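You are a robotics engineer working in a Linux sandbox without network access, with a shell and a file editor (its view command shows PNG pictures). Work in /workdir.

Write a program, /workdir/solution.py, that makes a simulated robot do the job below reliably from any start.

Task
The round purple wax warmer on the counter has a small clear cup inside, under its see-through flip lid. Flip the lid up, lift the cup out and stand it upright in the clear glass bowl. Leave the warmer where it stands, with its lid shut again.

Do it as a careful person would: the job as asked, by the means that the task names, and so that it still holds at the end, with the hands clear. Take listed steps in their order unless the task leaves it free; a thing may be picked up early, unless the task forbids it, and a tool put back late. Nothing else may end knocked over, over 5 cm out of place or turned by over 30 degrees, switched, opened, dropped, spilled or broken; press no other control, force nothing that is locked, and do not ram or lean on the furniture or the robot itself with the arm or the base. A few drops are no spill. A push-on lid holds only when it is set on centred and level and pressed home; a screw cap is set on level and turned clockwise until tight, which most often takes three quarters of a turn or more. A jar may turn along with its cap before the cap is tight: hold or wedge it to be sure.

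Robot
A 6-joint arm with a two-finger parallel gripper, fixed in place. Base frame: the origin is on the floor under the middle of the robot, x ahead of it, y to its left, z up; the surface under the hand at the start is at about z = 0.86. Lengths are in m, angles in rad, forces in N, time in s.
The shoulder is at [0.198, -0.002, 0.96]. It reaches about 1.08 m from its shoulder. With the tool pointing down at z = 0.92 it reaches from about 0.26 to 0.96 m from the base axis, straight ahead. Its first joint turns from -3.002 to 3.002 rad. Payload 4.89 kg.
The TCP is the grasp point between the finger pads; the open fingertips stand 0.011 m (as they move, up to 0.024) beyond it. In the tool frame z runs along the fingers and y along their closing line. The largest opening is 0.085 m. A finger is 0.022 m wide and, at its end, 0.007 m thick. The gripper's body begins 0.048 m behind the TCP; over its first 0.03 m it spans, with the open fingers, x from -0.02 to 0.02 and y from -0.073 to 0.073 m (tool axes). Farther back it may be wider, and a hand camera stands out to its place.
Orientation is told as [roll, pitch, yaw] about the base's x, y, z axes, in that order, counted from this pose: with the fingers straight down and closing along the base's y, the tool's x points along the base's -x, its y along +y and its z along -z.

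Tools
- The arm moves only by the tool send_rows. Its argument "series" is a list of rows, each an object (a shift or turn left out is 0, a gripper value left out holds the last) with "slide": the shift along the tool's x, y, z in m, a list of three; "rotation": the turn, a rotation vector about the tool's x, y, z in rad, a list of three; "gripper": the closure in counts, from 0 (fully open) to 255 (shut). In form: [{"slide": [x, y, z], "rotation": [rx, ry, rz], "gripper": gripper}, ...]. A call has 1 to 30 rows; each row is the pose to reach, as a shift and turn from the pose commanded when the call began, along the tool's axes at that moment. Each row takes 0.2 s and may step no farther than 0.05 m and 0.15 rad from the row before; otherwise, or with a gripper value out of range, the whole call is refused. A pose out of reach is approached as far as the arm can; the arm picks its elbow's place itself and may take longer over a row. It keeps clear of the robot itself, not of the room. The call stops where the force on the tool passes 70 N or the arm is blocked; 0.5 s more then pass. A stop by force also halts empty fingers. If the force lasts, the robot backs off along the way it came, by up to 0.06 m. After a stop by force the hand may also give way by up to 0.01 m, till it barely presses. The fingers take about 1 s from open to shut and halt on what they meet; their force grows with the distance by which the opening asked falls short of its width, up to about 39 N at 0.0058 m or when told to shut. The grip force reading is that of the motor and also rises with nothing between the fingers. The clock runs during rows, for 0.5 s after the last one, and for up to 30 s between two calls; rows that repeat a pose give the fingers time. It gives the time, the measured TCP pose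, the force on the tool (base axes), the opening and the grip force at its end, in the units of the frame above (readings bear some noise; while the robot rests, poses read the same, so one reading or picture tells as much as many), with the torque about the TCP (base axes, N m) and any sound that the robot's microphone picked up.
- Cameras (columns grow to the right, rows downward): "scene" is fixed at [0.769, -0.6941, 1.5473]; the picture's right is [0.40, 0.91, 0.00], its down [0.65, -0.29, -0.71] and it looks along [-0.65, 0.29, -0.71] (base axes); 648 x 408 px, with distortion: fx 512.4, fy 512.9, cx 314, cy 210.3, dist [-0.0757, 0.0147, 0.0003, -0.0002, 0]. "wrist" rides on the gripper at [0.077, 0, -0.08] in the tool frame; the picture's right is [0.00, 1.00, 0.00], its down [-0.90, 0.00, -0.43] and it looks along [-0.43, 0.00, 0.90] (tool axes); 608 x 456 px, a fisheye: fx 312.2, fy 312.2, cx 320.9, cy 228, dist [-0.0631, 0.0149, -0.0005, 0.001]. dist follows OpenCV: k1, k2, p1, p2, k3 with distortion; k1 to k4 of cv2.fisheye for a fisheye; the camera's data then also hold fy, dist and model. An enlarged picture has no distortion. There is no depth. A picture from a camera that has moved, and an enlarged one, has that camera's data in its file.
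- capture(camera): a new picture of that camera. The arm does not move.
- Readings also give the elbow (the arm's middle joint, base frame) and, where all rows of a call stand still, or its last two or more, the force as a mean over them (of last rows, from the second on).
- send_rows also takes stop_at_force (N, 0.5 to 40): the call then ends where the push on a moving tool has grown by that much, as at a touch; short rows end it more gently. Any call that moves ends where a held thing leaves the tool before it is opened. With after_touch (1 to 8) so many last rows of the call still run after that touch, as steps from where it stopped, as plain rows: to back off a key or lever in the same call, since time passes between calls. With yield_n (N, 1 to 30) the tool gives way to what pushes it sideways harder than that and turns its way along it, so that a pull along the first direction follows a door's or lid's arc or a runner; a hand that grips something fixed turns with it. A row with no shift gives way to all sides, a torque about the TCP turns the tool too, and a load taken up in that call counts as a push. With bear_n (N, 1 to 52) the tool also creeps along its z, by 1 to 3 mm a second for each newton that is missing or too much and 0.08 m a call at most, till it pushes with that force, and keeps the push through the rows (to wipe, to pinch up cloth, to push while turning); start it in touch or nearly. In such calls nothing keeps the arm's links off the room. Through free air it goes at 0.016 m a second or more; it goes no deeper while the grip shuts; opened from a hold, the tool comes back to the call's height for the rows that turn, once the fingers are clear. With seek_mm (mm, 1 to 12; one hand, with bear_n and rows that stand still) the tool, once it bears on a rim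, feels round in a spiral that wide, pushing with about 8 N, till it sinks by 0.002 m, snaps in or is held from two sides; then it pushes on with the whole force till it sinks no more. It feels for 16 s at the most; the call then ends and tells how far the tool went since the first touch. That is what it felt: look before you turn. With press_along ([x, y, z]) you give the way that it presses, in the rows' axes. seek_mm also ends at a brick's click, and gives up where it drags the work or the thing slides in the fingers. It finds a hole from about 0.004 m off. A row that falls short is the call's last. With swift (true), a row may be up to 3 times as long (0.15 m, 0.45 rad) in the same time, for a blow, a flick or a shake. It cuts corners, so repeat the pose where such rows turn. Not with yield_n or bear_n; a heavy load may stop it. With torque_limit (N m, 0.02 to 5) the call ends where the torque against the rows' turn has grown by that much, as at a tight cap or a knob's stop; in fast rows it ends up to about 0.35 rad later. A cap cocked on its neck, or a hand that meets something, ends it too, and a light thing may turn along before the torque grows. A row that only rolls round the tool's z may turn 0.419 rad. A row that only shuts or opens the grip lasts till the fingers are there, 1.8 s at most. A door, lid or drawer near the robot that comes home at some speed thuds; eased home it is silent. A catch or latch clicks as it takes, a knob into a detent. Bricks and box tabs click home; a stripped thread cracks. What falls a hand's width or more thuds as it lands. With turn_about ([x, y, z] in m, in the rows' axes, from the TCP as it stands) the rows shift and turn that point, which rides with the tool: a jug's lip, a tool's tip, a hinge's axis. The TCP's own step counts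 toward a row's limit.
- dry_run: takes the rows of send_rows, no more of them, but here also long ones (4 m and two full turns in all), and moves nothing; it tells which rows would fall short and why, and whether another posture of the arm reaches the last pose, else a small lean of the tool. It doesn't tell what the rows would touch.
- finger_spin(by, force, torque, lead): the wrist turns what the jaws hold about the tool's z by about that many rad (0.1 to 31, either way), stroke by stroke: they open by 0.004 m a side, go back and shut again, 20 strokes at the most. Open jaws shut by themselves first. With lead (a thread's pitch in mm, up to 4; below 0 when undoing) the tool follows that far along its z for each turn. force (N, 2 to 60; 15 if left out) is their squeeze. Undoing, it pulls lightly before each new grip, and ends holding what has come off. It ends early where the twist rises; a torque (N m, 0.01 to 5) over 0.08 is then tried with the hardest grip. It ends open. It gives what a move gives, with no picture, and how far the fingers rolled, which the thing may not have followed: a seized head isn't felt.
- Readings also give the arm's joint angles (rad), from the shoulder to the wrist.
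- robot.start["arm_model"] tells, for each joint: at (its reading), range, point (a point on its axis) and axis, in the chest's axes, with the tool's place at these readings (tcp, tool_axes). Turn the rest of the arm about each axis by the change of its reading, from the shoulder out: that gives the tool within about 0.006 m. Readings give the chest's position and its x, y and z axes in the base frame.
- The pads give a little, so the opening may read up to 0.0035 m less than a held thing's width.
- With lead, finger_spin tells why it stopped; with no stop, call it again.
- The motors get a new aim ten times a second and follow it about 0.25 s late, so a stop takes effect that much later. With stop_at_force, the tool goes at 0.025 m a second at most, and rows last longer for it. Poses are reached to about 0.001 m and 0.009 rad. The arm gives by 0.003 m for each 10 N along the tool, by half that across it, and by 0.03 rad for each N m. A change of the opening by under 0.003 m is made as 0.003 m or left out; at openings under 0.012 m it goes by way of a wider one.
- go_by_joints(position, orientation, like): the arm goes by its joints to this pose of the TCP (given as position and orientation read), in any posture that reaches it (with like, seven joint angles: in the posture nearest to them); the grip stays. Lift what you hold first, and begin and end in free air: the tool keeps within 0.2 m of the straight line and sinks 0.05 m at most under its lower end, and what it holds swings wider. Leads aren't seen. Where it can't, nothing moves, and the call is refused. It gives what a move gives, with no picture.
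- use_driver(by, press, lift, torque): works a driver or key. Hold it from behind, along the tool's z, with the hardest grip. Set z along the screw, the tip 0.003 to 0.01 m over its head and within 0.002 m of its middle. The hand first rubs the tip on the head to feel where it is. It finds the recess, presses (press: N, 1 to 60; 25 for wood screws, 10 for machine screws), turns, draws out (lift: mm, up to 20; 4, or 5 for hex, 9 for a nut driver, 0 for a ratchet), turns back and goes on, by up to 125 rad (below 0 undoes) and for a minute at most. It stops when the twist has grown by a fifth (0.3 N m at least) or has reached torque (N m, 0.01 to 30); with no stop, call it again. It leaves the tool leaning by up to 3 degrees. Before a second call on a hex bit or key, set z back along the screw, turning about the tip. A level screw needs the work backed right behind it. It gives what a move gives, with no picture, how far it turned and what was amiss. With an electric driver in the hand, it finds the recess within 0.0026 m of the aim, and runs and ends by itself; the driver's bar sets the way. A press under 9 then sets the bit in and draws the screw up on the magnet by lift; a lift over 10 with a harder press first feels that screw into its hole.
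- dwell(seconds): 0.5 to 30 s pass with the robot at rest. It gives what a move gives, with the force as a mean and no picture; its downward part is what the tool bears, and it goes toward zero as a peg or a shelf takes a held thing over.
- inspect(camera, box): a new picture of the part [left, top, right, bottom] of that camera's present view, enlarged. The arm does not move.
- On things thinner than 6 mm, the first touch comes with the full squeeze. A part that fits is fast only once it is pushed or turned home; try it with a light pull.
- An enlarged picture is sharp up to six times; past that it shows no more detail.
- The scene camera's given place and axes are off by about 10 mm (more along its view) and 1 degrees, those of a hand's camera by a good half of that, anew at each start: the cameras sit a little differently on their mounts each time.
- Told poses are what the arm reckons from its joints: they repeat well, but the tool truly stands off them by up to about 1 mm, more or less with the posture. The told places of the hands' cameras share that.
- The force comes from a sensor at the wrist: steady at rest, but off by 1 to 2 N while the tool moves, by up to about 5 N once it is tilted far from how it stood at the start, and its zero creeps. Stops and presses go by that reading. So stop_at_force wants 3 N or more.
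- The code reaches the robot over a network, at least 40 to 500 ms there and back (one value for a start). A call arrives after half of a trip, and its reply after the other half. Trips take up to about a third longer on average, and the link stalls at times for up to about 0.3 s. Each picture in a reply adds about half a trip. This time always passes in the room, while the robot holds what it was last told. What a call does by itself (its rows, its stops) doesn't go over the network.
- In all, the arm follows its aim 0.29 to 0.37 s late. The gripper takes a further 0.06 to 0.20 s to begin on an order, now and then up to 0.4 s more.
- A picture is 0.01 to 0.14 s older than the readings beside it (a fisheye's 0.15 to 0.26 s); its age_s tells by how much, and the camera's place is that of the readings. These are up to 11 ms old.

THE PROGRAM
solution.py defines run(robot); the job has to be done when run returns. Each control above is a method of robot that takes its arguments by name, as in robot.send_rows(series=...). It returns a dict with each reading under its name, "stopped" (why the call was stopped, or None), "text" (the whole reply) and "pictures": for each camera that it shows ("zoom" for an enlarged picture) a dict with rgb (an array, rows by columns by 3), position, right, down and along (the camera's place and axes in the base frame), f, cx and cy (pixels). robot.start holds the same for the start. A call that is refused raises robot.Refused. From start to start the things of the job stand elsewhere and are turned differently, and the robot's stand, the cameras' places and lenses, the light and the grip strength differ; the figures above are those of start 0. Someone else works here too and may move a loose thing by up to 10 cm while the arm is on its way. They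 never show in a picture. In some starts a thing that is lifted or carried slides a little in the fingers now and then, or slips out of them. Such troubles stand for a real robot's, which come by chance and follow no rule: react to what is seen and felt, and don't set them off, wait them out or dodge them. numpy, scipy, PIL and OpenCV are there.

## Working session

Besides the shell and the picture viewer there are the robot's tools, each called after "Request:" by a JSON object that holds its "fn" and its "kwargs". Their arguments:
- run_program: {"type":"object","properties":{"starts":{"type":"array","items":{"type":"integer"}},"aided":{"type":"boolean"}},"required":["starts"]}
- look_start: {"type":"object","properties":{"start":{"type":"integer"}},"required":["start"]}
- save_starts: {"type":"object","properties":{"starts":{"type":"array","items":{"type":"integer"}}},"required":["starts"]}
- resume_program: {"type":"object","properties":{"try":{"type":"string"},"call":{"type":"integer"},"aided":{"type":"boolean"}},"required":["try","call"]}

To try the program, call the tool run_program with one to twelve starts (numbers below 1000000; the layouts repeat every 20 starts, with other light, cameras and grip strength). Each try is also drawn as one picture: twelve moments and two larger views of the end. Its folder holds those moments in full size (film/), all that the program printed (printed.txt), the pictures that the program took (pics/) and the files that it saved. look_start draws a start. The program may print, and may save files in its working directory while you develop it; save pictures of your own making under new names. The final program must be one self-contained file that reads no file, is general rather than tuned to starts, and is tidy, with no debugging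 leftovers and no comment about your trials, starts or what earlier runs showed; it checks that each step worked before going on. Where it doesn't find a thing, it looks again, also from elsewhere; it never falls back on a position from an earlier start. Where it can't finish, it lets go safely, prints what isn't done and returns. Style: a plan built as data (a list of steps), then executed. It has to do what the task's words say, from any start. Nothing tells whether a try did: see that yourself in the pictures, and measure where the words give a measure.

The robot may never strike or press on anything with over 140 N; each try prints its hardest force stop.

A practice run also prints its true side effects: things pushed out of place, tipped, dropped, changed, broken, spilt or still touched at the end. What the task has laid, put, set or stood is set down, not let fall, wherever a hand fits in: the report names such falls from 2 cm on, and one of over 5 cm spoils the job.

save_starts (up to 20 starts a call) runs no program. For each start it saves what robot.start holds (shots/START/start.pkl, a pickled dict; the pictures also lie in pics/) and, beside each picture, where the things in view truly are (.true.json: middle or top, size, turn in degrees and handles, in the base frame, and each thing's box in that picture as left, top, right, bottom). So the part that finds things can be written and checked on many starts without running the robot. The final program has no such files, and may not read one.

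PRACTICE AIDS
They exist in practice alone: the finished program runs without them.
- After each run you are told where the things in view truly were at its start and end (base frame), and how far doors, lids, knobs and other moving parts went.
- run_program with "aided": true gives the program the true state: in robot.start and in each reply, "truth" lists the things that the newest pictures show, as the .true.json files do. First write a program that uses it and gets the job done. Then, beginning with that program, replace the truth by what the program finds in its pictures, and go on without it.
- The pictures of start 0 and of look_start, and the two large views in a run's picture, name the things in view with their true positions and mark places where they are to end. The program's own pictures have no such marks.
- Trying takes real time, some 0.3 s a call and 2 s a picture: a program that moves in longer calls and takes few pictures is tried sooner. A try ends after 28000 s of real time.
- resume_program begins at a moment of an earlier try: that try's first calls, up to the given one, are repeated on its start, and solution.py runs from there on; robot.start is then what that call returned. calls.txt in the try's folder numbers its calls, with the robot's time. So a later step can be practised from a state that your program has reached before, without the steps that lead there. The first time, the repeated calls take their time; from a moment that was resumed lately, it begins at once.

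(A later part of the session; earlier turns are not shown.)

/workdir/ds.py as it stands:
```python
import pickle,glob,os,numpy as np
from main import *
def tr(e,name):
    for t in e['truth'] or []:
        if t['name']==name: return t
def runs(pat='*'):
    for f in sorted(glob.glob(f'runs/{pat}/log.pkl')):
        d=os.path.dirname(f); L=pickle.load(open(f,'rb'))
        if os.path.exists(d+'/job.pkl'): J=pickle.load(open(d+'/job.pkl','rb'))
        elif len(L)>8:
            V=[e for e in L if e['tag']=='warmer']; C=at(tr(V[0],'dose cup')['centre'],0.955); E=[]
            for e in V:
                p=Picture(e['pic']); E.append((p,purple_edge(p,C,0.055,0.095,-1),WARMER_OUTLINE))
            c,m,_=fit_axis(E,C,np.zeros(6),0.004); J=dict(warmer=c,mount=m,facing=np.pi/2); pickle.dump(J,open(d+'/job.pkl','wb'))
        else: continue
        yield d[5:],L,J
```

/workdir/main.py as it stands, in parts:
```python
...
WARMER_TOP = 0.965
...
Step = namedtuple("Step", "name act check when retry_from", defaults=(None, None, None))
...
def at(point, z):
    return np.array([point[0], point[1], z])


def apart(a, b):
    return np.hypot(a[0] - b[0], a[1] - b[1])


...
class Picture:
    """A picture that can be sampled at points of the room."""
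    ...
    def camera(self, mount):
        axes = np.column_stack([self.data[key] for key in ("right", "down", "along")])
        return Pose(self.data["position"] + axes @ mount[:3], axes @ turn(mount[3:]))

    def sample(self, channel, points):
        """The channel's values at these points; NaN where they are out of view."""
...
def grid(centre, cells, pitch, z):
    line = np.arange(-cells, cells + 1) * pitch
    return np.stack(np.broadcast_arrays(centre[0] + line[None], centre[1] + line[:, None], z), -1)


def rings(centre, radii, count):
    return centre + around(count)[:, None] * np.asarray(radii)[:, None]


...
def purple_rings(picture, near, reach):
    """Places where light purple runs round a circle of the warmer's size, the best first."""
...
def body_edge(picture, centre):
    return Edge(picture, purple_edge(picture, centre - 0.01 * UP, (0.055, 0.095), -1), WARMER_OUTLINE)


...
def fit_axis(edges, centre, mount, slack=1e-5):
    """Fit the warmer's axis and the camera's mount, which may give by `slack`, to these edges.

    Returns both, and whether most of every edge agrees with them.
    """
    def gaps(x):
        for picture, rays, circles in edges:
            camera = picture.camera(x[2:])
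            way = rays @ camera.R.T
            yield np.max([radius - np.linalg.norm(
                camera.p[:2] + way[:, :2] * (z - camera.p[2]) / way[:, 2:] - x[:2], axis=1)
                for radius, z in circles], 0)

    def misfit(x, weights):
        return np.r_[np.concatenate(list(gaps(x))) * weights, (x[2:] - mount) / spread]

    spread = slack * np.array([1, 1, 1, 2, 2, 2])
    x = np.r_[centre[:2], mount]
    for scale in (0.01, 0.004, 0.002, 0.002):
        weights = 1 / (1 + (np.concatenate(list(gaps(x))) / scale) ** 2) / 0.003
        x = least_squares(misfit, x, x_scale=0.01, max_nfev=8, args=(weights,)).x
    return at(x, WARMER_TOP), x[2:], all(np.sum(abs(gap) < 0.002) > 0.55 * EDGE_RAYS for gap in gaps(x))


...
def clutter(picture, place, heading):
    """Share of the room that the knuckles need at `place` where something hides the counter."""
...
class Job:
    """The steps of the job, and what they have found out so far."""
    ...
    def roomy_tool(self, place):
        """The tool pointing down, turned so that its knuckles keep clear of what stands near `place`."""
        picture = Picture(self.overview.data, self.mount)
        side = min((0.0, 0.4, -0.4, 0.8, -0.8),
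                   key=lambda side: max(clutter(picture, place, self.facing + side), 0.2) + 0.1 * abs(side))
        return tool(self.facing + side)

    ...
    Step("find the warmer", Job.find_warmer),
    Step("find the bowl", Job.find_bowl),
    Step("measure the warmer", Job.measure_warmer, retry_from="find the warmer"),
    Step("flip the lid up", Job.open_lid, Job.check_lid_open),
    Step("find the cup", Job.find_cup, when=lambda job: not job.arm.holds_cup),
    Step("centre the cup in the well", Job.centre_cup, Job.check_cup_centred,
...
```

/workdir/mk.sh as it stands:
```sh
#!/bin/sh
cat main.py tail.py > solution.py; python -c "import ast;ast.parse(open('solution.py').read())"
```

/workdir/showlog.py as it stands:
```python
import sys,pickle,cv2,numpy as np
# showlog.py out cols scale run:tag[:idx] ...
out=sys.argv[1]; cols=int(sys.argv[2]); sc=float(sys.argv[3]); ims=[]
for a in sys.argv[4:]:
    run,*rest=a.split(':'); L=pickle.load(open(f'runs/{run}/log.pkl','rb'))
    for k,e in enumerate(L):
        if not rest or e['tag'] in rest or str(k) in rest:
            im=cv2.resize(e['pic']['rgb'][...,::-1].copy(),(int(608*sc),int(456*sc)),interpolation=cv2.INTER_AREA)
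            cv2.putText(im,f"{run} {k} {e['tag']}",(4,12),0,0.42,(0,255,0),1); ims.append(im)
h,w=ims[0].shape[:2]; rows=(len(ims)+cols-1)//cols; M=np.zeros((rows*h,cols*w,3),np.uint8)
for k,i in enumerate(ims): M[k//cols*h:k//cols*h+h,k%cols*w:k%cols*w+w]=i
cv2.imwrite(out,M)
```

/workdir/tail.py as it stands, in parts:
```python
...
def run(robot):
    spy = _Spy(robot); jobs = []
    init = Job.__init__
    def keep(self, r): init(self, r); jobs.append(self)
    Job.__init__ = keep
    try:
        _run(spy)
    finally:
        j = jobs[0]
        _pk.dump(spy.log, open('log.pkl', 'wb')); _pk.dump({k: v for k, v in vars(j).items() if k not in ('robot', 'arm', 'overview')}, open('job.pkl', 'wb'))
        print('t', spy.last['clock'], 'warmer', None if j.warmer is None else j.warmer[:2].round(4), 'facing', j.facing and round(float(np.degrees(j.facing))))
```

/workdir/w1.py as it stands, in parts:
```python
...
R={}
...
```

Request:
{"fn": "run_program", "kwargs": {"starts": [21,23,32,13], "aided": true}}

```text
start 21: the program ran to its end; ended at 93 s after 50 calls; force stops 0; side effects: none; picture: runs/018_start21/film.png
truly, at the start (base frame, m): dose cup middle [0.37, -0.72, 0.934], turned 0.0 degrees; glass blending bowl middle [0.218, -0.488, 0.885], turned 58.0 degrees; wax warmer lid middle [0.37, -0.719, 0.973], turned to -0.0 degrees (shut 0.0, open 105.0); tumbler middle [0.03, -0.49, 0.908], turned 180.0 degrees; makeup sponge middle [-0.09, -0.47, 0.882]; makeup sponge middle [-0.14, -0.47, 0.882]; facial steamer switch middle [0.14, -0.661, 0.886], turned to -0.0 degrees (shut 0.0, open 44.0); brush drying rack middle [-0.11, -0.65, 0.932], turned 180.0 degrees; facial steamer middle [0.135, -0.74, 0.977], turned -180.0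 degrees; wax puck middle [0.353, -0.545, 0.871], turned -173.0 degrees; wax puck middle [0.369, -0.498, 0.871], turned -173.0 degrees; wax puck dish middle [0.375, -0.52, 0.867], turned -173.0 degrees; wax warmer dial middle [0.37, -0.619, 0.888], turned to 0.0 degrees (shut 0.0, open 140.0); powder brush middle [-0.27, -0.48, 0.867], turned -90.0 degrees; foundation brush middle [-0.27, -0.44, 0.866], turned -90.0 degrees; wax puck middle [0.404, -0.537, 0.871], turned -173.0 degrees
truly, at the end (base frame, m): dose cup middle [0.218, -0.487, 0.885], turned 0.0 degrees; glass blending bowl middle [0.218, -0.488, 0.885], turned 58.0 degrees; wax warmer lid middle [0.37, -0.719, 0.973], turned to -0.0 degrees (shut 0.0, open 105.0); wax warmer plug middle [0.36, -0.911, 1.03], turned -180.0 degrees; towel warmer plug middle [0.43, -0.911, 1.03], turned -180.0 degrees; facial steamer plug middle [0.29, -0.911, 1.03], turned -180.0 degrees; bath oil jar middle [0.405, -0.955, 1.238], turned 177.0 degrees; wax warmer middle [0.37, -0.714, 0.912], turned -180.0 degrees; bath oil jar lid middle [0.405, -0.955, 1.273], turned 177.0 degrees; wax warmer dial middle [0.37, -0.619, 0.888], turned to 0.0 degrees (shut 0.0, open 140.0); wax warmer cord middle [0.363, -0.872, 0.906]; bath oil jar middle [0.227, -0.981, 1.238], turned 174.0 degrees; bath oil jar lid middle [0.227, -0.981, 1.273], turned 174.0 degrees; towel warmer cord middle [0.481, -0.875, 0.894]; wax puck middle [0.353, -0.545, 0.871], turned -173.0 degrees; wax puck middle [0.404, -0.537, 0.871], turned -173.0 degrees
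truly, parts that move: wax warmer lid turns from 0 (shut) to 105 (open) degrees: -0 at the start, -0 to 102.6 on the way, -0 at the end; facial steamer switch turns from 0 (shut) to 44 (open) degrees: -0 at the start, -0 to -0 on the way, -0 at the end; wax warmer dial turns from 0 (shut) to 140 (open) degrees: 0 at the start, 0 to 0 on the way, 0 at the end; towel warmer door turns from 0 (shut) to 110 (open) degrees: 0 at the start, 0 to 0 on the way, 0 at the end; top left counter drawer slides from 0 (shut) to 359 (open) mm: 0 at the start, 0 to 0 on the way, 0 at the end
Done: the cup stands in the bowl and the warmer's lid is shut.
t 92.9 warmer [ 0.3702 -0.7215] facing 90

start 23: the program ran to its end; ended at 88 s after 49 calls; force stops 0; side effects: none; picture: runs/018_start23/film.png
truly, at the start (base frame, m): dose cup middle [0.47, -0.77, 0.934], turned 0.0 degrees; glass blending bowl middle [0.293, -0.519, 0.885], turned 157.0 degrees; wax warmer lid middle [0.47, -0.769, 0.973], turned to -0.0 degrees (shut 0.0, open 105.0); wax puck middle [0.469, -0.548, 0.871], turned -173.0 degrees; wax puck dish middle [0.475, -0.57, 0.867], turned -173.0 degrees; wax puck middle [0.504, -0.587, 0.871], turned -173.0 degrees; wax puck middle [0.453, -0.595, 0.871], turned -173.0 degrees; towel warmer door middle [0.809, -0.618, 1.019], turned to 0.0 degrees (shut 0.0, open 110.0)
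truly, at the end (base frame, m): dose cup middle [0.292, -0.518, 0.885], turned 0.0 degrees; glass blending bowl middle [0.293, -0.519, 0.885], turned 157.0 degrees; wax warmer lid middle [0.47, -0.769, 0.973], turned to -0.0 degrees (shut 0.0, open 105.0); wax warmer plug middle [0.46, -0.961, 1.03], turned -180.0 degrees; wax warmer middle [0.47, -0.764, 0.912], turned -180.0 degrees; facial steamer plug middle [0.39, -0.961, 1.03], turned -180.0 degrees; towel warmer plug middle [0.53, -0.961, 1.03], turned -180.0 degrees; wax warmer dial middle [0.47, -0.669, 0.888], turned to 0.0 degrees (shut 0.0, open 140.0); wax warmer cord middle [0.463, -0.922, 0.906]; wax puck middle [0.453, -0.595, 0.871], turned -173.0 degrees; wax puck middle [0.504, -0.587, 0.871], turned -173.0 degrees; wax puck dish middle [0.475, -0.57, 0.867], turned -173.0 degrees; facial steamer middle [0.235, -0.79, 0.977], turned -180.0 degrees; wax puck middle [0.469, -0.548, 0.871], turned -173.0 degrees; facial steamer switch middle [0.24, -0.711, 0.886], turned to -0.0 degrees (shut 0.0, open 44.0); towel warmer cord middle [0.581, -0.925, 0.894]
truly, parts that move: wax warmer lid turns from 0 (shut) to 105 (open) degrees: -0 at the start, -0 to 102.2 on the way, -0 at the end; towel warmer door turns from 0 (shut) to 110 (open) degrees: 0 at the start, 0 to 0 on the way, 0 at the end; wax warmer dial turns from 0 (shut) to 140 (open) degrees: 0 at the start, 0 to 0 on the way, 0 at the end; facial steamer switch turns from 0 (shut) to 44 (open) degrees: -0 at the start, -0 to -0 on the way, -0 at the end; top left counter drawer slides from 0 (shut) to 359 (open) mm: 0 at the start, 0 to 0 on the way, 0 at the end
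Done: the cup stands in the bowl and the warmer's lid is shut.
t 88.1 warmer [ 0.4687 -0.7705] facing 89

start 32: the program ran to its end; ended at 71 s after 52 calls; force stops 0; side effects: none; picture: runs/018_start32/film.png
truly, at the start (base frame, m): dose cup middle [0.42, -0.72, 0.934], turned 0.0 degrees; glass blending bowl middle [0.261, -0.449, 0.885], turned -36.0 degrees; wax warmer lid middle [0.42, -0.719, 0.973], turned to -0.0 degrees (shut 0.0, open 105.0); hair dryer middle [-0.308, -0.65, 0.978], turned 180.0 degrees; nail polish bottle middle [-0.154, -0.976, 1.218], turned -179.0 degrees; nail polish bottle middle [-0.301, -0.961, 1.218], turned -175.0 degrees; nail polish cap middle [-0.154, -0.976, 1.253], turned -179.0 degrees; brush drying rack middle [-0.06, -0.65, 0.932], turned 180.0 degrees; hair dryer cord middle [-0.293, -0.835, 0.874]; nail polish cap middle [-0.301, -0.961, 1.253], turned -175.0 degrees; hair dryer stand middle [-0.32, -0.65, 0.897], turned 180.0 degrees; nail polish bottle middle [-0.001, -0.972, 1.218], turned 179.0 degrees; nail polish cap middle [-0.001, -0.972, 1.253], turned 179.0 degrees; powder brush middle [-0.22, -0.48, 0.867], turned -90.0 degrees; hair dryer plug middle [-0.52, -0.911, 1.03], turned -180.0 degrees; makeup sponge middle [-0.09, -0.47, 0.882]
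truly, at the end (base frame, m): dose cup middle [0.42, -0.72, 0.934], turned 0.0 degrees; glass blending bowl middle [0.261, -0.449, 0.885], turned -36.0 degrees; wax warmer lid middle [0.42, -0.719, 0.973], turned to -0.0 degrees (shut 0.0, open 105.0); wax warmer plug middle [0.41, -0.911, 1.03], turned -180.0 degrees; towel warmer plug middle [0.48, -0.911, 1.03], turned -180.0 degrees; wax warmer middle [0.42, -0.714, 0.912], turned -180.0 degrees; facial steamer plug middle [0.34, -0.911, 1.03], turned -180.0 degrees; wax warmer cord middle [0.413, -0.872, 0.906]; wax warmer dial middle [0.42, -0.619, 0.888], turned to 0.0 degrees (shut 0.0, open 140.0); bath oil jar middle [0.455, -0.955, 1.238], turned 177.0 degrees; towel warmer cord middle [0.531, -0.875, 0.894]; bath oil jar lid middle [0.455, -0.955, 1.273], turned 177.0 degrees; facial steamer cord middle [0.281, -0.874, 0.887]; wax puck middle [0.403, -0.545, 0.871], turned -173.0 degrees; wax puck middle [0.454, -0.537, 0.871], turned -173.0 degrees; facial steamer middle [0.185, -0.74, 0.977], turned -180.0 degrees
truly, parts that move: wax warmer lid turns from 0 (shut) to 105 (open) degrees: -0 at the start, -0 to -0 on the way, -0 at the end; wax warmer dial turns from 0 (shut) to 140 (open) degrees: 0 at the start, 0 to 0 on the way, 0 at the end; facial steamer switch turns from 0 (shut) to 44 (open) degrees: -0 at the start, -0 to -0 on the way, -0 at the end
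Setback while trying to measure the warmer: the views of the warmer do not agree
Setback while trying to measure the warmer: the views of the warmer do not agree
Setback while trying to measure the warmer: the views of the warmer do not agree
Setback while trying to measure the warmer: the views of the warmer do not agree
Not done: the cup does not stand in the bowl.
t 71.2 warmer [ 0.408 -0.696] facing None

start 13: the program ran to its end; ended at 93 s after 49 calls; force stops 0; side effects: none; picture: runs/018_start13/film.png
truly, at the start (base frame, m): dose cup middle [0.37, -0.67, 0.934], turned 0.0 degrees; glass blending bowl middle [0.177, -0.475, 0.885], turned -76.0 degrees; wax warmer lid middle [0.37, -0.669, 0.973], turned to -0.0 degrees (shut 0.0, open 105.0); wax puck middle [0.369, -0.448, 0.871], turned -173.0 degrees; wax puck dish middle [0.375, -0.47, 0.867], turned -173.0 degrees; wax puck middle [0.404, -0.487, 0.871], turned -173.0 degrees; wax puck middle [0.353, -0.495, 0.871], turned -173.0 degrees; towel warmer door middle [0.709, -0.518, 1.019], turned to 0.0 degrees (shut 0.0, open 110.0); wax warmer dial middle [0.37, -0.569, 0.888], turned to 0.0 degrees (shut 0.0, open 140.0)
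truly, at the end (base frame, m): dose cup middle [0.176, -0.474, 0.885], turned 0.0 degrees; glass blending bowl middle [0.177, -0.475, 0.885], turned -76.0 degrees; wax warmer lid middle [0.37, -0.669, 0.973], turned to -0.0 degrees (shut 0.0, open 105.0); wax warmer plug middle [0.36, -0.861, 1.03], turned -180.0 degrees; towel warmer plug middle [0.43, -0.861, 1.03], turned -180.0 degrees; facial steamer plug middle [0.29, -0.861, 1.03], turned -180.0 degrees; wax warmer middle [0.37, -0.664, 0.912], turned -180.0 degrees; wax warmer dial middle [0.37, -0.569, 0.888], turned to 0.0 degrees (shut 0.0, open 140.0); wax warmer cord middle [0.363, -0.822, 0.906]; towel warmer cord middle [0.481, -0.825, 0.894]; wax puck middle [0.353, -0.495, 0.871], turned -173.0 degrees; wax puck middle [0.404, -0.487, 0.871], turned -173.0 degrees; facial steamer cord middle [0.231, -0.824, 0.887]; facial steamer middle [0.135, -0.69, 0.977], turned -180.0 degrees; wax puck dish middle [0.375, -0.47, 0.867], turned -173.0 degrees; wax puck middle [0.369, -0.448, 0.871], turned -173.0 degrees
truly, parts that move: wax warmer lid turns from 0 (shut) to 105 (open) degrees: -0 at the start, -0 to 101.5 on the way, -0 at the end; towel warmer door turns from 0 (shut) to 110 (open) degrees: 0 at the start, 0 to 0 on the way, 0 at the end; wax warmer dial turns from 0 (shut) to 140 (open) degrees: 0 at the start, 0 to 0 on the way, 0 at the end; facial steamer switch turns from 0 (shut) to 44 (open) degrees: -0 at the start, -0 to -0 on the way, -0 at the end
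Done: the cup stands in the bowl and the warmer's lid is shut.
t 92.6 warmer [ 0.3697 -0.6687] facing 90
```

```bash
cd /workdir && python showlog.py m.png 3 0.7 018_start32:0:1:2:3:4:5 && cat > w3.py <<'E'
from ds import *
import sys
for n,L,J in runs(sys.argv[1]):
    V=[e for e in L if e['tag']=='measure_warmer'][:3]
    C=at(tr(V[0],'dose cup')['centre'],WARMER_TOP)
    E=[]
    for e in V:
        p=Picture(e['pic']); f=purple_rings(p,C,0.2); print(f, len(body_edge(p,f[0]).rays), len(body_edge(p,C).rays))
        E.append(body_edge(p,f[0]))
    c,m,a=fit_axis(E,f[0],np.zeros(6),0.004); print(c,m,a)
E
python w3.py 018_start32
```

```text
[array([ 0.414, -0.714,  0.965])] 90 90
[array([ 0.42 , -0.714,  0.965])] 90 90
[array([ 0.42 , -0.708,  0.965])] 90 90
[ 0.41876483 -0.71647673  0.965     ] [-0.00106249  0.00530271 -0.00417334 -0.00453807 -0.00197097 -0.00079818] False
```

View /workdir/m.png

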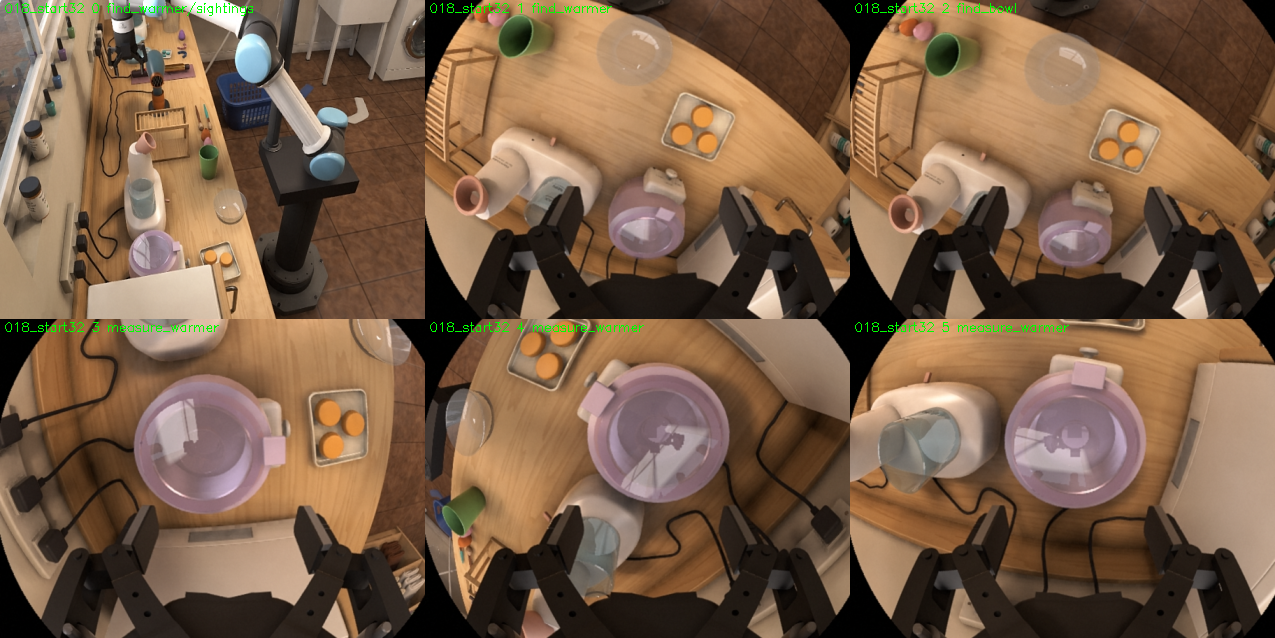

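```bash
cd /workdir && cat > w4.py <<'E'
from ds import *
import sys
ims=[]
for n,L,J in runs(sys.argv[1]):
    V=[e for e in L if e['tag']=='measure_warmer'][:3]
    C=at(tr(V[0],'dose cup')['centre'],WARMER_TOP)
    for e in V:
        p=Picture(e['pic']); g=grid(C,200,0.0005,0.955)
        rgb=np.stack([p.sample(e['pic']['rgb'][...,k].astype(np.float32),g) for k in (2,1,0)],-1)
        pu=p.sample(p.purple,g); r,gg,b=cv2.split(np.log(cv2.GaussianBlur(e['pic']['rgb'].astype(np.float32),(0,0),0.8)+6))
        m=p.sample(r+b-2*gg,g); gr=p.sample(b-r,g)
        f=lambda a,lo,hi: cv2.cvtColor(np.nan_to_num((a-lo)/(hi-lo)*255).clip(0,255).astype(np.uint8),cv2.COLOR_GRAY2BGR)
        ims.append(np.hstack([np.nan_to_num(rgb).astype(np.uint8),f(pu,-0.15,0.25),f(m,-0.15,0.25),f(gr,-1,0.2)]))
        for rad in (0.055,0.065,0.072,0.085): 
            q=rings(at(C,0.955),[rad],60); print(rad,np.nanpercentile(p.sample(r+b-2*gg,q),[10,50,90]).round(2),np.nanpercentile(p.sample(b-r,q),[10,50,90]).round(2))
        print('median grey',np.median(p.grey))
cv2.imwrite('m.png',cv2.resize(np.vstack(ims),None,fx=0.75,fy=0.75,interpolation=cv2.INTER_AREA))
E
python w4.py 018_start32
```

```text
0.055 [0.2  0.34 0.36] [-0.2  -0.18 -0.07]
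0.065 [-0.1   0.2   0.28] [-0.84 -0.21 -0.09]
0.072 [-0.12 -0.07  0.25] [-0.84 -0.77 -0.19]
0.085 [-0.13 -0.05  0.02] [-0.85 -0.73 -0.36]
median grey -0.4443786
0.055 [0.26 0.33 0.37] [-0.2  -0.18 -0.1 ]
0.065 [0.09 0.22 0.25] [-0.5  -0.22 -0.18]
0.072 [-0.07 -0.01  0.1 ] [-0.82 -0.66 -0.26]
0.085 [-0.11 -0.07  0.05] [-0.86 -0.73 -0.3 ]
median grey -0.49263334
0.055 [0.23 0.34 0.36] [-0.19 -0.18 -0.08]
0.065 [-0.03  0.2   0.25] [-0.78 -0.24 -0.09]
0.072 [-0.12 -0.07  0.14] [-0.88 -0.8  -0.31]
0.085 [-0.13 -0.08  0.03] [-0.89 -0.78 -0.34]
median grey -0.46262062
```

View /workdir/m.png

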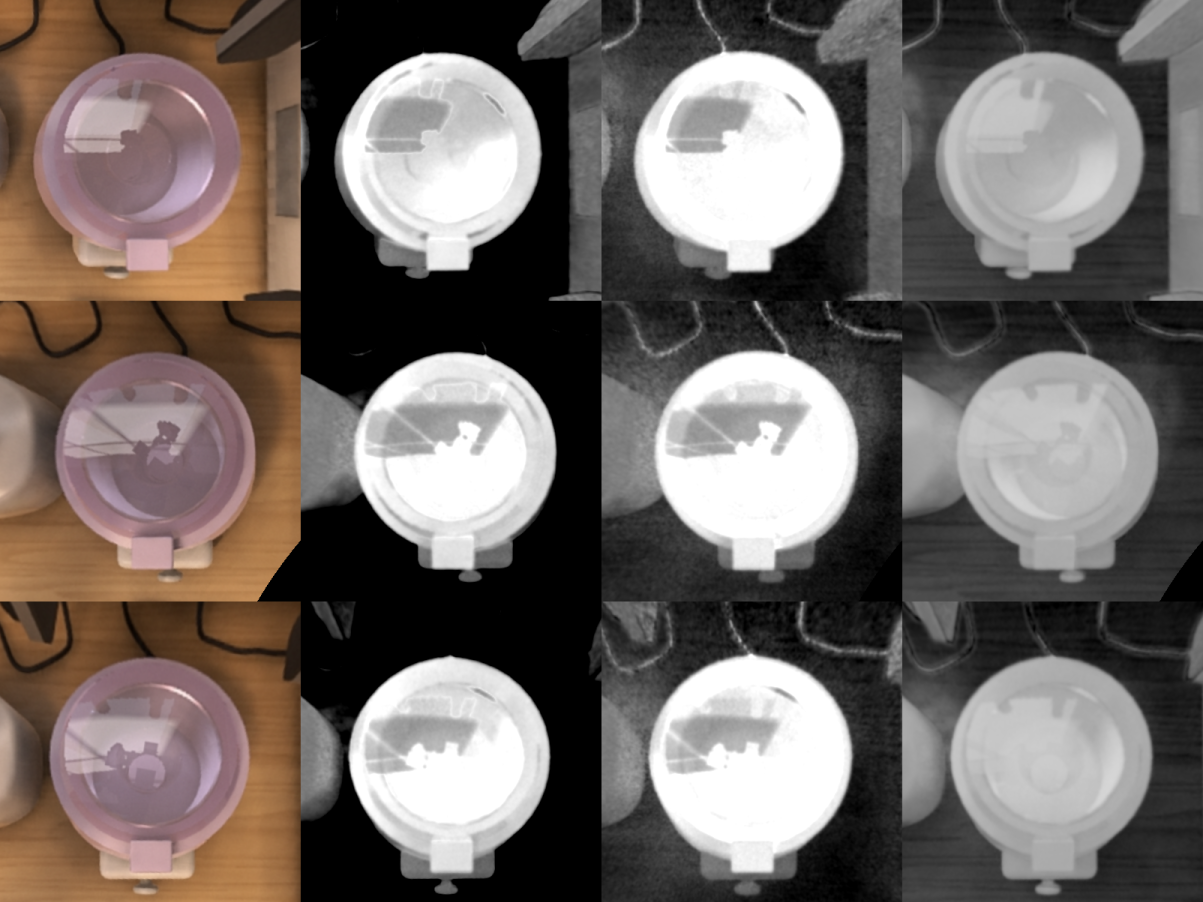

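```bash
cd /workdir && cat > w5.py <<'E'
from ds import *
import sys
for n,L,J in runs(sys.argv[1]):
    V=[e for e in L if e['tag']=='measure_warmer'][:3]
    if not V: continue
    C=at(tr(V[0],'dose cup')['centre'],WARMER_TOP)
    d=V[0]['pic']; print(n,{k:(np.round(d[k],4)) for k in ('f','fy','cx','cy','dist')}, d['rgb'].shape, (tr(V[0],'wax warmer') or {}).get('size'))
    for e in V:
        p=Picture(e['pic']); E=body_edge(p,C); cam=p.camera(p.mount); way=E.rays@cam.R.T
        P=cam.p[:2]+way[:,:2]*(0.9605-cam.p[2])/way[:,2:]
        A=np.c_[2*P,np.ones(len(P))]; x=np.linalg.lstsq(A,(P**2).sum(1),rcond=None)[0]; r=np.linalg.norm(P-x[:2],axis=1)
        print('  cam',cam.p.round(3),'centre off',(x[:2]-C[:2]).round(4),'r',np.percentile(r,[10,50,90]).round(4), 'age',d.get('age_s'))
E
python w5.py '018*'
```

```text
018_start13 {'f': np.float64(312.2), 'fy': np.float64(312.2), 'cx': np.float64(320.9), 'cy': np.float64(228.0), 'dist': array([-0.0631,  0.0149, -0.0005,  0.001 ])} (456, 608, 3) [0.156, 0.168, 0.105]
  cam [ 0.304 -0.656  1.143] centre off [-0.0021  0.0003] r [0.0711 0.0755 0.0807] age 0.215
  cam [ 0.419 -0.638  1.144] centre off [-0.0025  0.0061] r [0.0728 0.0736 0.0746] age 0.215
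  cam [ 0.36  -0.608  1.144] centre off [-0.0049  0.005 ] r [0.0703 0.0753 0.0806] age 0.215
018_start21 {'f': np.float64(312.2), 'fy': np.float64(312.2), 'cx': np.float64(320.9), 'cy': np.float64(228.0), 'dist': array([-0.0631,  0.0149, -0.0005,  0.001 ])} (456, 608, 3) [0.156, 0.168, 0.105]
  cam [ 0.306 -0.693  1.145] centre off [-0.0036  0.0016] r [0.0672 0.0711 0.073 ] age 0.205
  cam [ 0.414 -0.69   1.145] centre off [0.0019 0.0029] r [0.0673 0.0705 0.072 ] age 0.205
  cam [ 0.367 -0.664  1.145] centre off [-0.001  0.004] r [0.0667 0.0704 0.0747] age 0.205
018_start23 {'f': np.float64(312.2), 'fy': np.float64(312.2), 'cx': np.float64(320.9), 'cy': np.float64(228.0), 'dist': array([-0.0631,  0.0149, -0.0005,  0.001 ])} (456, 608, 3) [0.156, 0.168, 0.105]
  cam [ 0.4   -0.736  1.143] centre off [-0.008   0.0094] r [0.0655 0.0692 0.0717] age 0.245
  cam [ 0.5   -0.716  1.144] centre off [0.0059 0.0023] r [0.0653 0.0693 0.0737] age 0.245
  cam [ 0.451 -0.691  1.136] centre off [0.0026 0.009 ] r [0.0655 0.0692 0.072 ] age 0.245
018_start32 {'f': np.float64(312.2), 'fy': np.float64(312.2), 'cx': np.float64(320.9), 'cy': np.float64(228.0), 'dist': array([-0.0631,  0.0149, -0.0005,  0.001 ])} (456, 608, 3) [0.156, 0.168, 0.105]
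  cam [ 0.351 -0.69   1.143] centre off [-0.0096  0.0065] r [0.0614 0.067  0.0723] age 0.167
  cam [ 0.46  -0.682  1.146] centre off [0.0047 0.0057] r [0.0622 0.0671 0.072 ] age 0.167
  cam [ 0.41  -0.659  1.145] centre off [-0.0013  0.01  ] r [0.0616 0.0669 0.0702] age 0.167
```

```bash
cd /workdir && cat > w6.py <<'E'
from ds import *
import sys
import matplotlib; matplotlib.use('Agg'); import matplotlib.pyplot as plt
def gaps(edges,c,m):
    for picture, rays, circles in edges:
        camera = picture.camera(m); way = rays @ camera.R.T
        yield np.max([radius - np.linalg.norm(camera.p[:2] + way[:, :2] * (z - camera.p[2]) / way[:, 2:] - c[:2], axis=1) for radius, z in circles], 0)
R=list(runs(sys.argv[1])); fig,ax=plt.subplots(len(R),1,figsize=(12,2.5*len(R)),squeeze=False)
for k,(n,L,J) in enumerate(R):
    V=[e for e in L if e['tag']=='measure_warmer'][:3]
    C=at(tr(V[0],'dose cup')['centre'],WARMER_TOP); E=[]
    for e in V:
        p=Picture(e['pic']); f=purple_rings(p,C,0.2); E.append(body_edge(p,f[0]))
    c,m,a=fit_axis(E,f[0],np.zeros(6),0.004); print(n,(c-C).round(4),m.round(4),a,[int((abs(g)<0.002).sum()) for g in gaps(E,c,m)])
    for g in gaps(E,c,m): ax[k,0].plot(g*1000,'.-')
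    ax[k,0].set_ylim(-10,10); ax[k,0].set_title(n); ax[k,0].grid()
plt.tight_layout(); plt.savefig('m.png',dpi=80)
E
python w6.py '018*'
```

```text
Traceback (most recent call last):
  File "/workdir/w6.py", line 3, in <module>
    import matplotlib; matplotlib.use('Agg'); import matplotlib.pyplot as plt
    ^^^^^^^^^^^^^^^^^
ModuleNotFoundError: No module named 'matplotlib'
```

```bash
cd /workdir && cat > w6.py <<'E'
from ds import *
import sys
def gaps(edges,c,m):
    for picture, rays, circles in edges:
        camera = picture.camera(m); way = rays @ camera.R.T
        yield np.max([radius - np.linalg.norm(camera.p[:2] + way[:, :2] * (z - camera.p[2]) / way[:, 2:] - c[:2], axis=1) for radius, z in circles], 0)
R=list(runs(sys.argv[1])); ims=[]
for k,(n,L,J) in enumerate(R):
    V=[e for e in L if e['tag']=='measure_warmer'][:3]
    if not V: continue
    C=at(tr(V[0],'dose cup')['centre'],WARMER_TOP); E=[]
    for e in V:
        p=Picture(e['pic']); f=purple_rings(p,C,0.2); E.append(body_edge(p,f[0]))
    c,m,a=fit_axis(E,f[0],np.zeros(6),0.004); print(n,(c-C).round(4),m.round(4),a,[int((abs(g)<0.002).sum()) for g in gaps(E,c,m)])
    im=np.full((200,900,3),255,np.uint8)
    for y in (80,100,120): cv2.line(im,(0,y),(900,y),(180,180,180))
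    for g,col in zip(gaps(E,c,m),((255,0,0),(0,160,0),(0,0,255))): cv2.polylines(im,[np.c_[np.arange(len(g))*10,100-g*10000].astype(np.int32)],False,col)
    cv2.putText(im,n,(4,12),0,0.5,(0,0,0)); ims.append(im)
cv2.imwrite('m.png',np.vstack(ims))
E
python w6.py '018*'
```

```text
018_start13 [-0.0002  0.0013  0.    ] [ 0.0039 -0.001   0.0083  0.001   0.0032  0.0004] True [79, 82, 77]
018_start21 [ 0.0002 -0.0015  0.    ] [ 0.0001  0.002  -0.0012 -0.0018  0.0016  0.0007] True [83, 81, 79]
018_start23 [-0.0013 -0.0005  0.    ] [-0.0042  0.0043 -0.0061 -0.0036 -0.0044 -0.0016] True [80, 76, 76]
018_start32 [-0.0012  0.0035  0.    ] [-0.0011  0.0053 -0.0042 -0.0045 -0.002  -0.0008] False [38, 40, 42]
```

View /workdir/m.png

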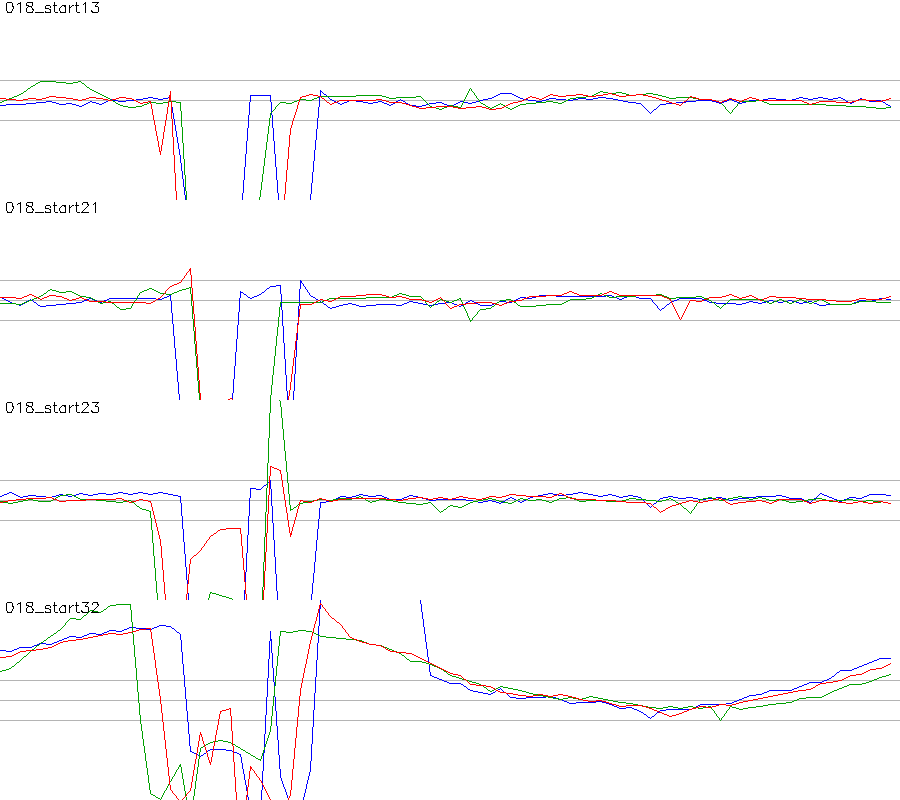

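```bash
cd /workdir && python - <<'E'
s=open('main.py').read()
s=s.replace("spread = slack * np.array([1, 1, 1, 2, 2, 2])","spread = slack * np.array([1, 1, 2, 2, 2, 2])")
s=s.replace("for scale in (0.01, 0.004, 0.002, 0.002):\n        weights = 1 / (1 + (np.concatenate(list(gaps(x))) / scale) ** 2) / 0.003","for scale in np.geomspace(0.03, 0.0018, 10):\n        weights = 1 / (1 + (np.concatenate(list(gaps(x))) / scale) ** 2) / 0.003")
open('main.py','w').write(s)
E
cat > w7.py <<'E'
from ds import *
import sys,time
rng=np.random.default_rng(0); bad=0; N=0; ERR=[]; T=[]
for n,L,J in runs('01[2348]*'):
    V=[e for e in L if e['tag']=='measure_warmer'][:3]
    if len(V)<3: continue
    C=at(tr(V[0],'dose cup')['centre'],WARMER_TOP)
    m0=None
    for trial in range(6):
        dm=np.zeros(6) if trial==0 else rng.normal(size=6)*[.004,.004,.008,.008,.008,.008]-m0
        E=[]; c=C
        for e in V:
            d=dict(e['pic']); cam=Picture.camera(type('P',(),dict(data=d))(),-dm); d['position']=cam.p; d['right'],d['down'],d['along']=cam.R.T
            p=Picture(d); f=purple_rings(p,c,0.2)
            if not f: print(n,'no ring',dm); break
            c=f[0]; E.append(body_edge(p,c))
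        t=time.time(); c,m,a=fit_axis(E,c,np.zeros(6),0.004); T.append(time.time()-t)
        if trial==0: m0=m; print(n,(c-C).round(4)[:2],m.round(4),a)
        N+=1; ERR.append(apart(c,C))
        if not a or apart(c,C)>0.003: bad+=1; print('   BAD',n,(dm+m0).round(4),(c-C).round(4),m.round(4),a)
print(bad,N,np.percentile(ERR,[50,90,99]),np.mean(T))
E
python w7.py
```

```text
012_start10 [0.0006 0.0006] [-0.0045  0.0012 -0.0033 -0.0015 -0.0042 -0.0005] True
012_start3 [-0.0001  0.    ] [-0.001  -0.0037  0.0068  0.0029 -0.0016 -0.0005] True
013_start11 [0.0006 0.0007] [-0.0004 -0.001  -0.0059  0.0006 -0.0006  0.0006] True
013_start12 [ 0.0006 -0.0006] [ 0.0033  0.0075 -0.0088 -0.0079  0.0037  0.0002] True
013_start13 [-0.0001  0.0015] [ 0.0039 -0.0011  0.0083  0.0016  0.0029  0.0003] True
013_start14 [-0.0005 -0.0014] [ 0.0016  0.0045  0.0096 -0.0061  0.0019  0.0004] True
013_start15 [ 0.0004 -0.0006] [-0.0002 -0.0001  0.0119 -0.0024 -0.0003 -0.0003] True
013_start16 [-0.0014  0.0005] [ 0.0042 -0.0054  0.002   0.0053  0.0043  0.0012] True
013_start17 [-0.0015  0.0001] [ 0.0017  0.0059  0.0024 -0.0057  0.0019 -0.0006] True
013_start18 [-0.0011 -0.0004] [ 0.0043 -0.0016  0.0053  0.0019  0.0038  0.0006] True
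013_start19 [-0.001   0.0004] [-0.0014  0.0007  0.0059 -0.0014 -0.0017 -0.0008] True
013_start9 [-0.0013 -0.0013] [-0.001  -0.0039 -0.009   0.0028 -0.0012 -0.0003] True
014_start18 [-0.0011 -0.0004] [ 0.0044 -0.0016  0.0053  0.0019  0.0038  0.0006] True
014_start20 [-0.      0.0009] [ 0.003  -0.0039 -0.0055  0.0023  0.0021  0.0007] True
014_start22 [-0.001  -0.0016] [-0.0003 -0.0015  0.0004  0.0008  0.0001  0.0002] True
014_start23 [-0.0012 -0.0005] [-0.0041  0.004  -0.006  -0.0038 -0.0033 -0.0021] True
014_start24 [0.0008 0.0011] [-0.0069 -0.0012 -0.0056  0.0001 -0.0069 -0.001 ] True
014_start25 [ 0.0004 -0.0008] [-0.0001  0.0008 -0.0017  0.0002  0.0003 -0.    ] True
014_start26 [0.0002 0.0011] [ 0.0027  0.001  -0.0089 -0.0018  0.0026  0.0009] True
014_start27 [-0.0012 -0.0009] [ 0.0005  0.001   0.0004 -0.0002  0.001   0.0004] True
014_start28 [0.0008 0.0013] [ 0.0043  0.0049  0.0039 -0.0046  0.0041  0.0006] True
014_start29 [-0.0016  0.0003] [-0.0001  0.0025 -0.0119 -0.0021 -0.0003 -0.0001] True
014_start30 [-0.0008 -0.0008] [ 0.0077  0.0036 -0.0038 -0.0022  0.0073  0.0009] True
018_start13 [-0.0002  0.0013] [ 0.0039 -0.0009  0.0084  0.0016  0.003   0.0005] True
018_start21 [ 0.0002 -0.0015] [ 0.0001  0.002  -0.0012 -0.0019  0.0016  0.0006] True
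018_start23 [-0.0013 -0.0006] [-0.0042  0.0042 -0.0063 -0.0043 -0.0044 -0.0016] True
018_start32 [-0.0015 -0.0014] [-0.0013  0.007  -0.0131 -0.0054 -0.0007 -0.0002] True
0 162 [0.00129492 0.0018257  0.00204239] 0.04238318219596957
```

```bash
cd /workdir && python - <<'E'
s=open('main.py').read()
s=s.replace('''    Step("find the bowl", Job.find_bowl),
    Step("measure the warmer", Job.measure_warmer, retry_from="find the warmer"),
''','''    Step("measure the warmer", Job.measure_warmer, retry_from="find the warmer"),
    Step("find the bowl", Job.find_bowl),
''')
s=s.replace('''        picture = Picture(self.overview.data, self.mount)
        side = min((0.0, 0.4, -0.4, 0.8, -0.8),
                   key=lambda side: max(clutter(picture, place, self.facing + side), 0.2) + 0.1 * abs(side))
''','''        side = min((0.0, 0.4, -0.4, 0.8, -0.8),
                   key=lambda side: max(clutter(self.overview, place, self.facing + side), 0.2) + 0.1 * abs(side))
''')
open('main.py','w').write(s)
s=open('tail.py').read()
s=s.replace("print('t', spy.last['clock'],","print('openings', sorted({e['opening'] for e in spy.log if 0.03 < e['opening'] < 0.052}), 'mount z', j.mount[2].round(4), 't', spy.last['clock'],")
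open('tail.py','w').write(s)
E
./mk.sh
```

```text
(no output)
```

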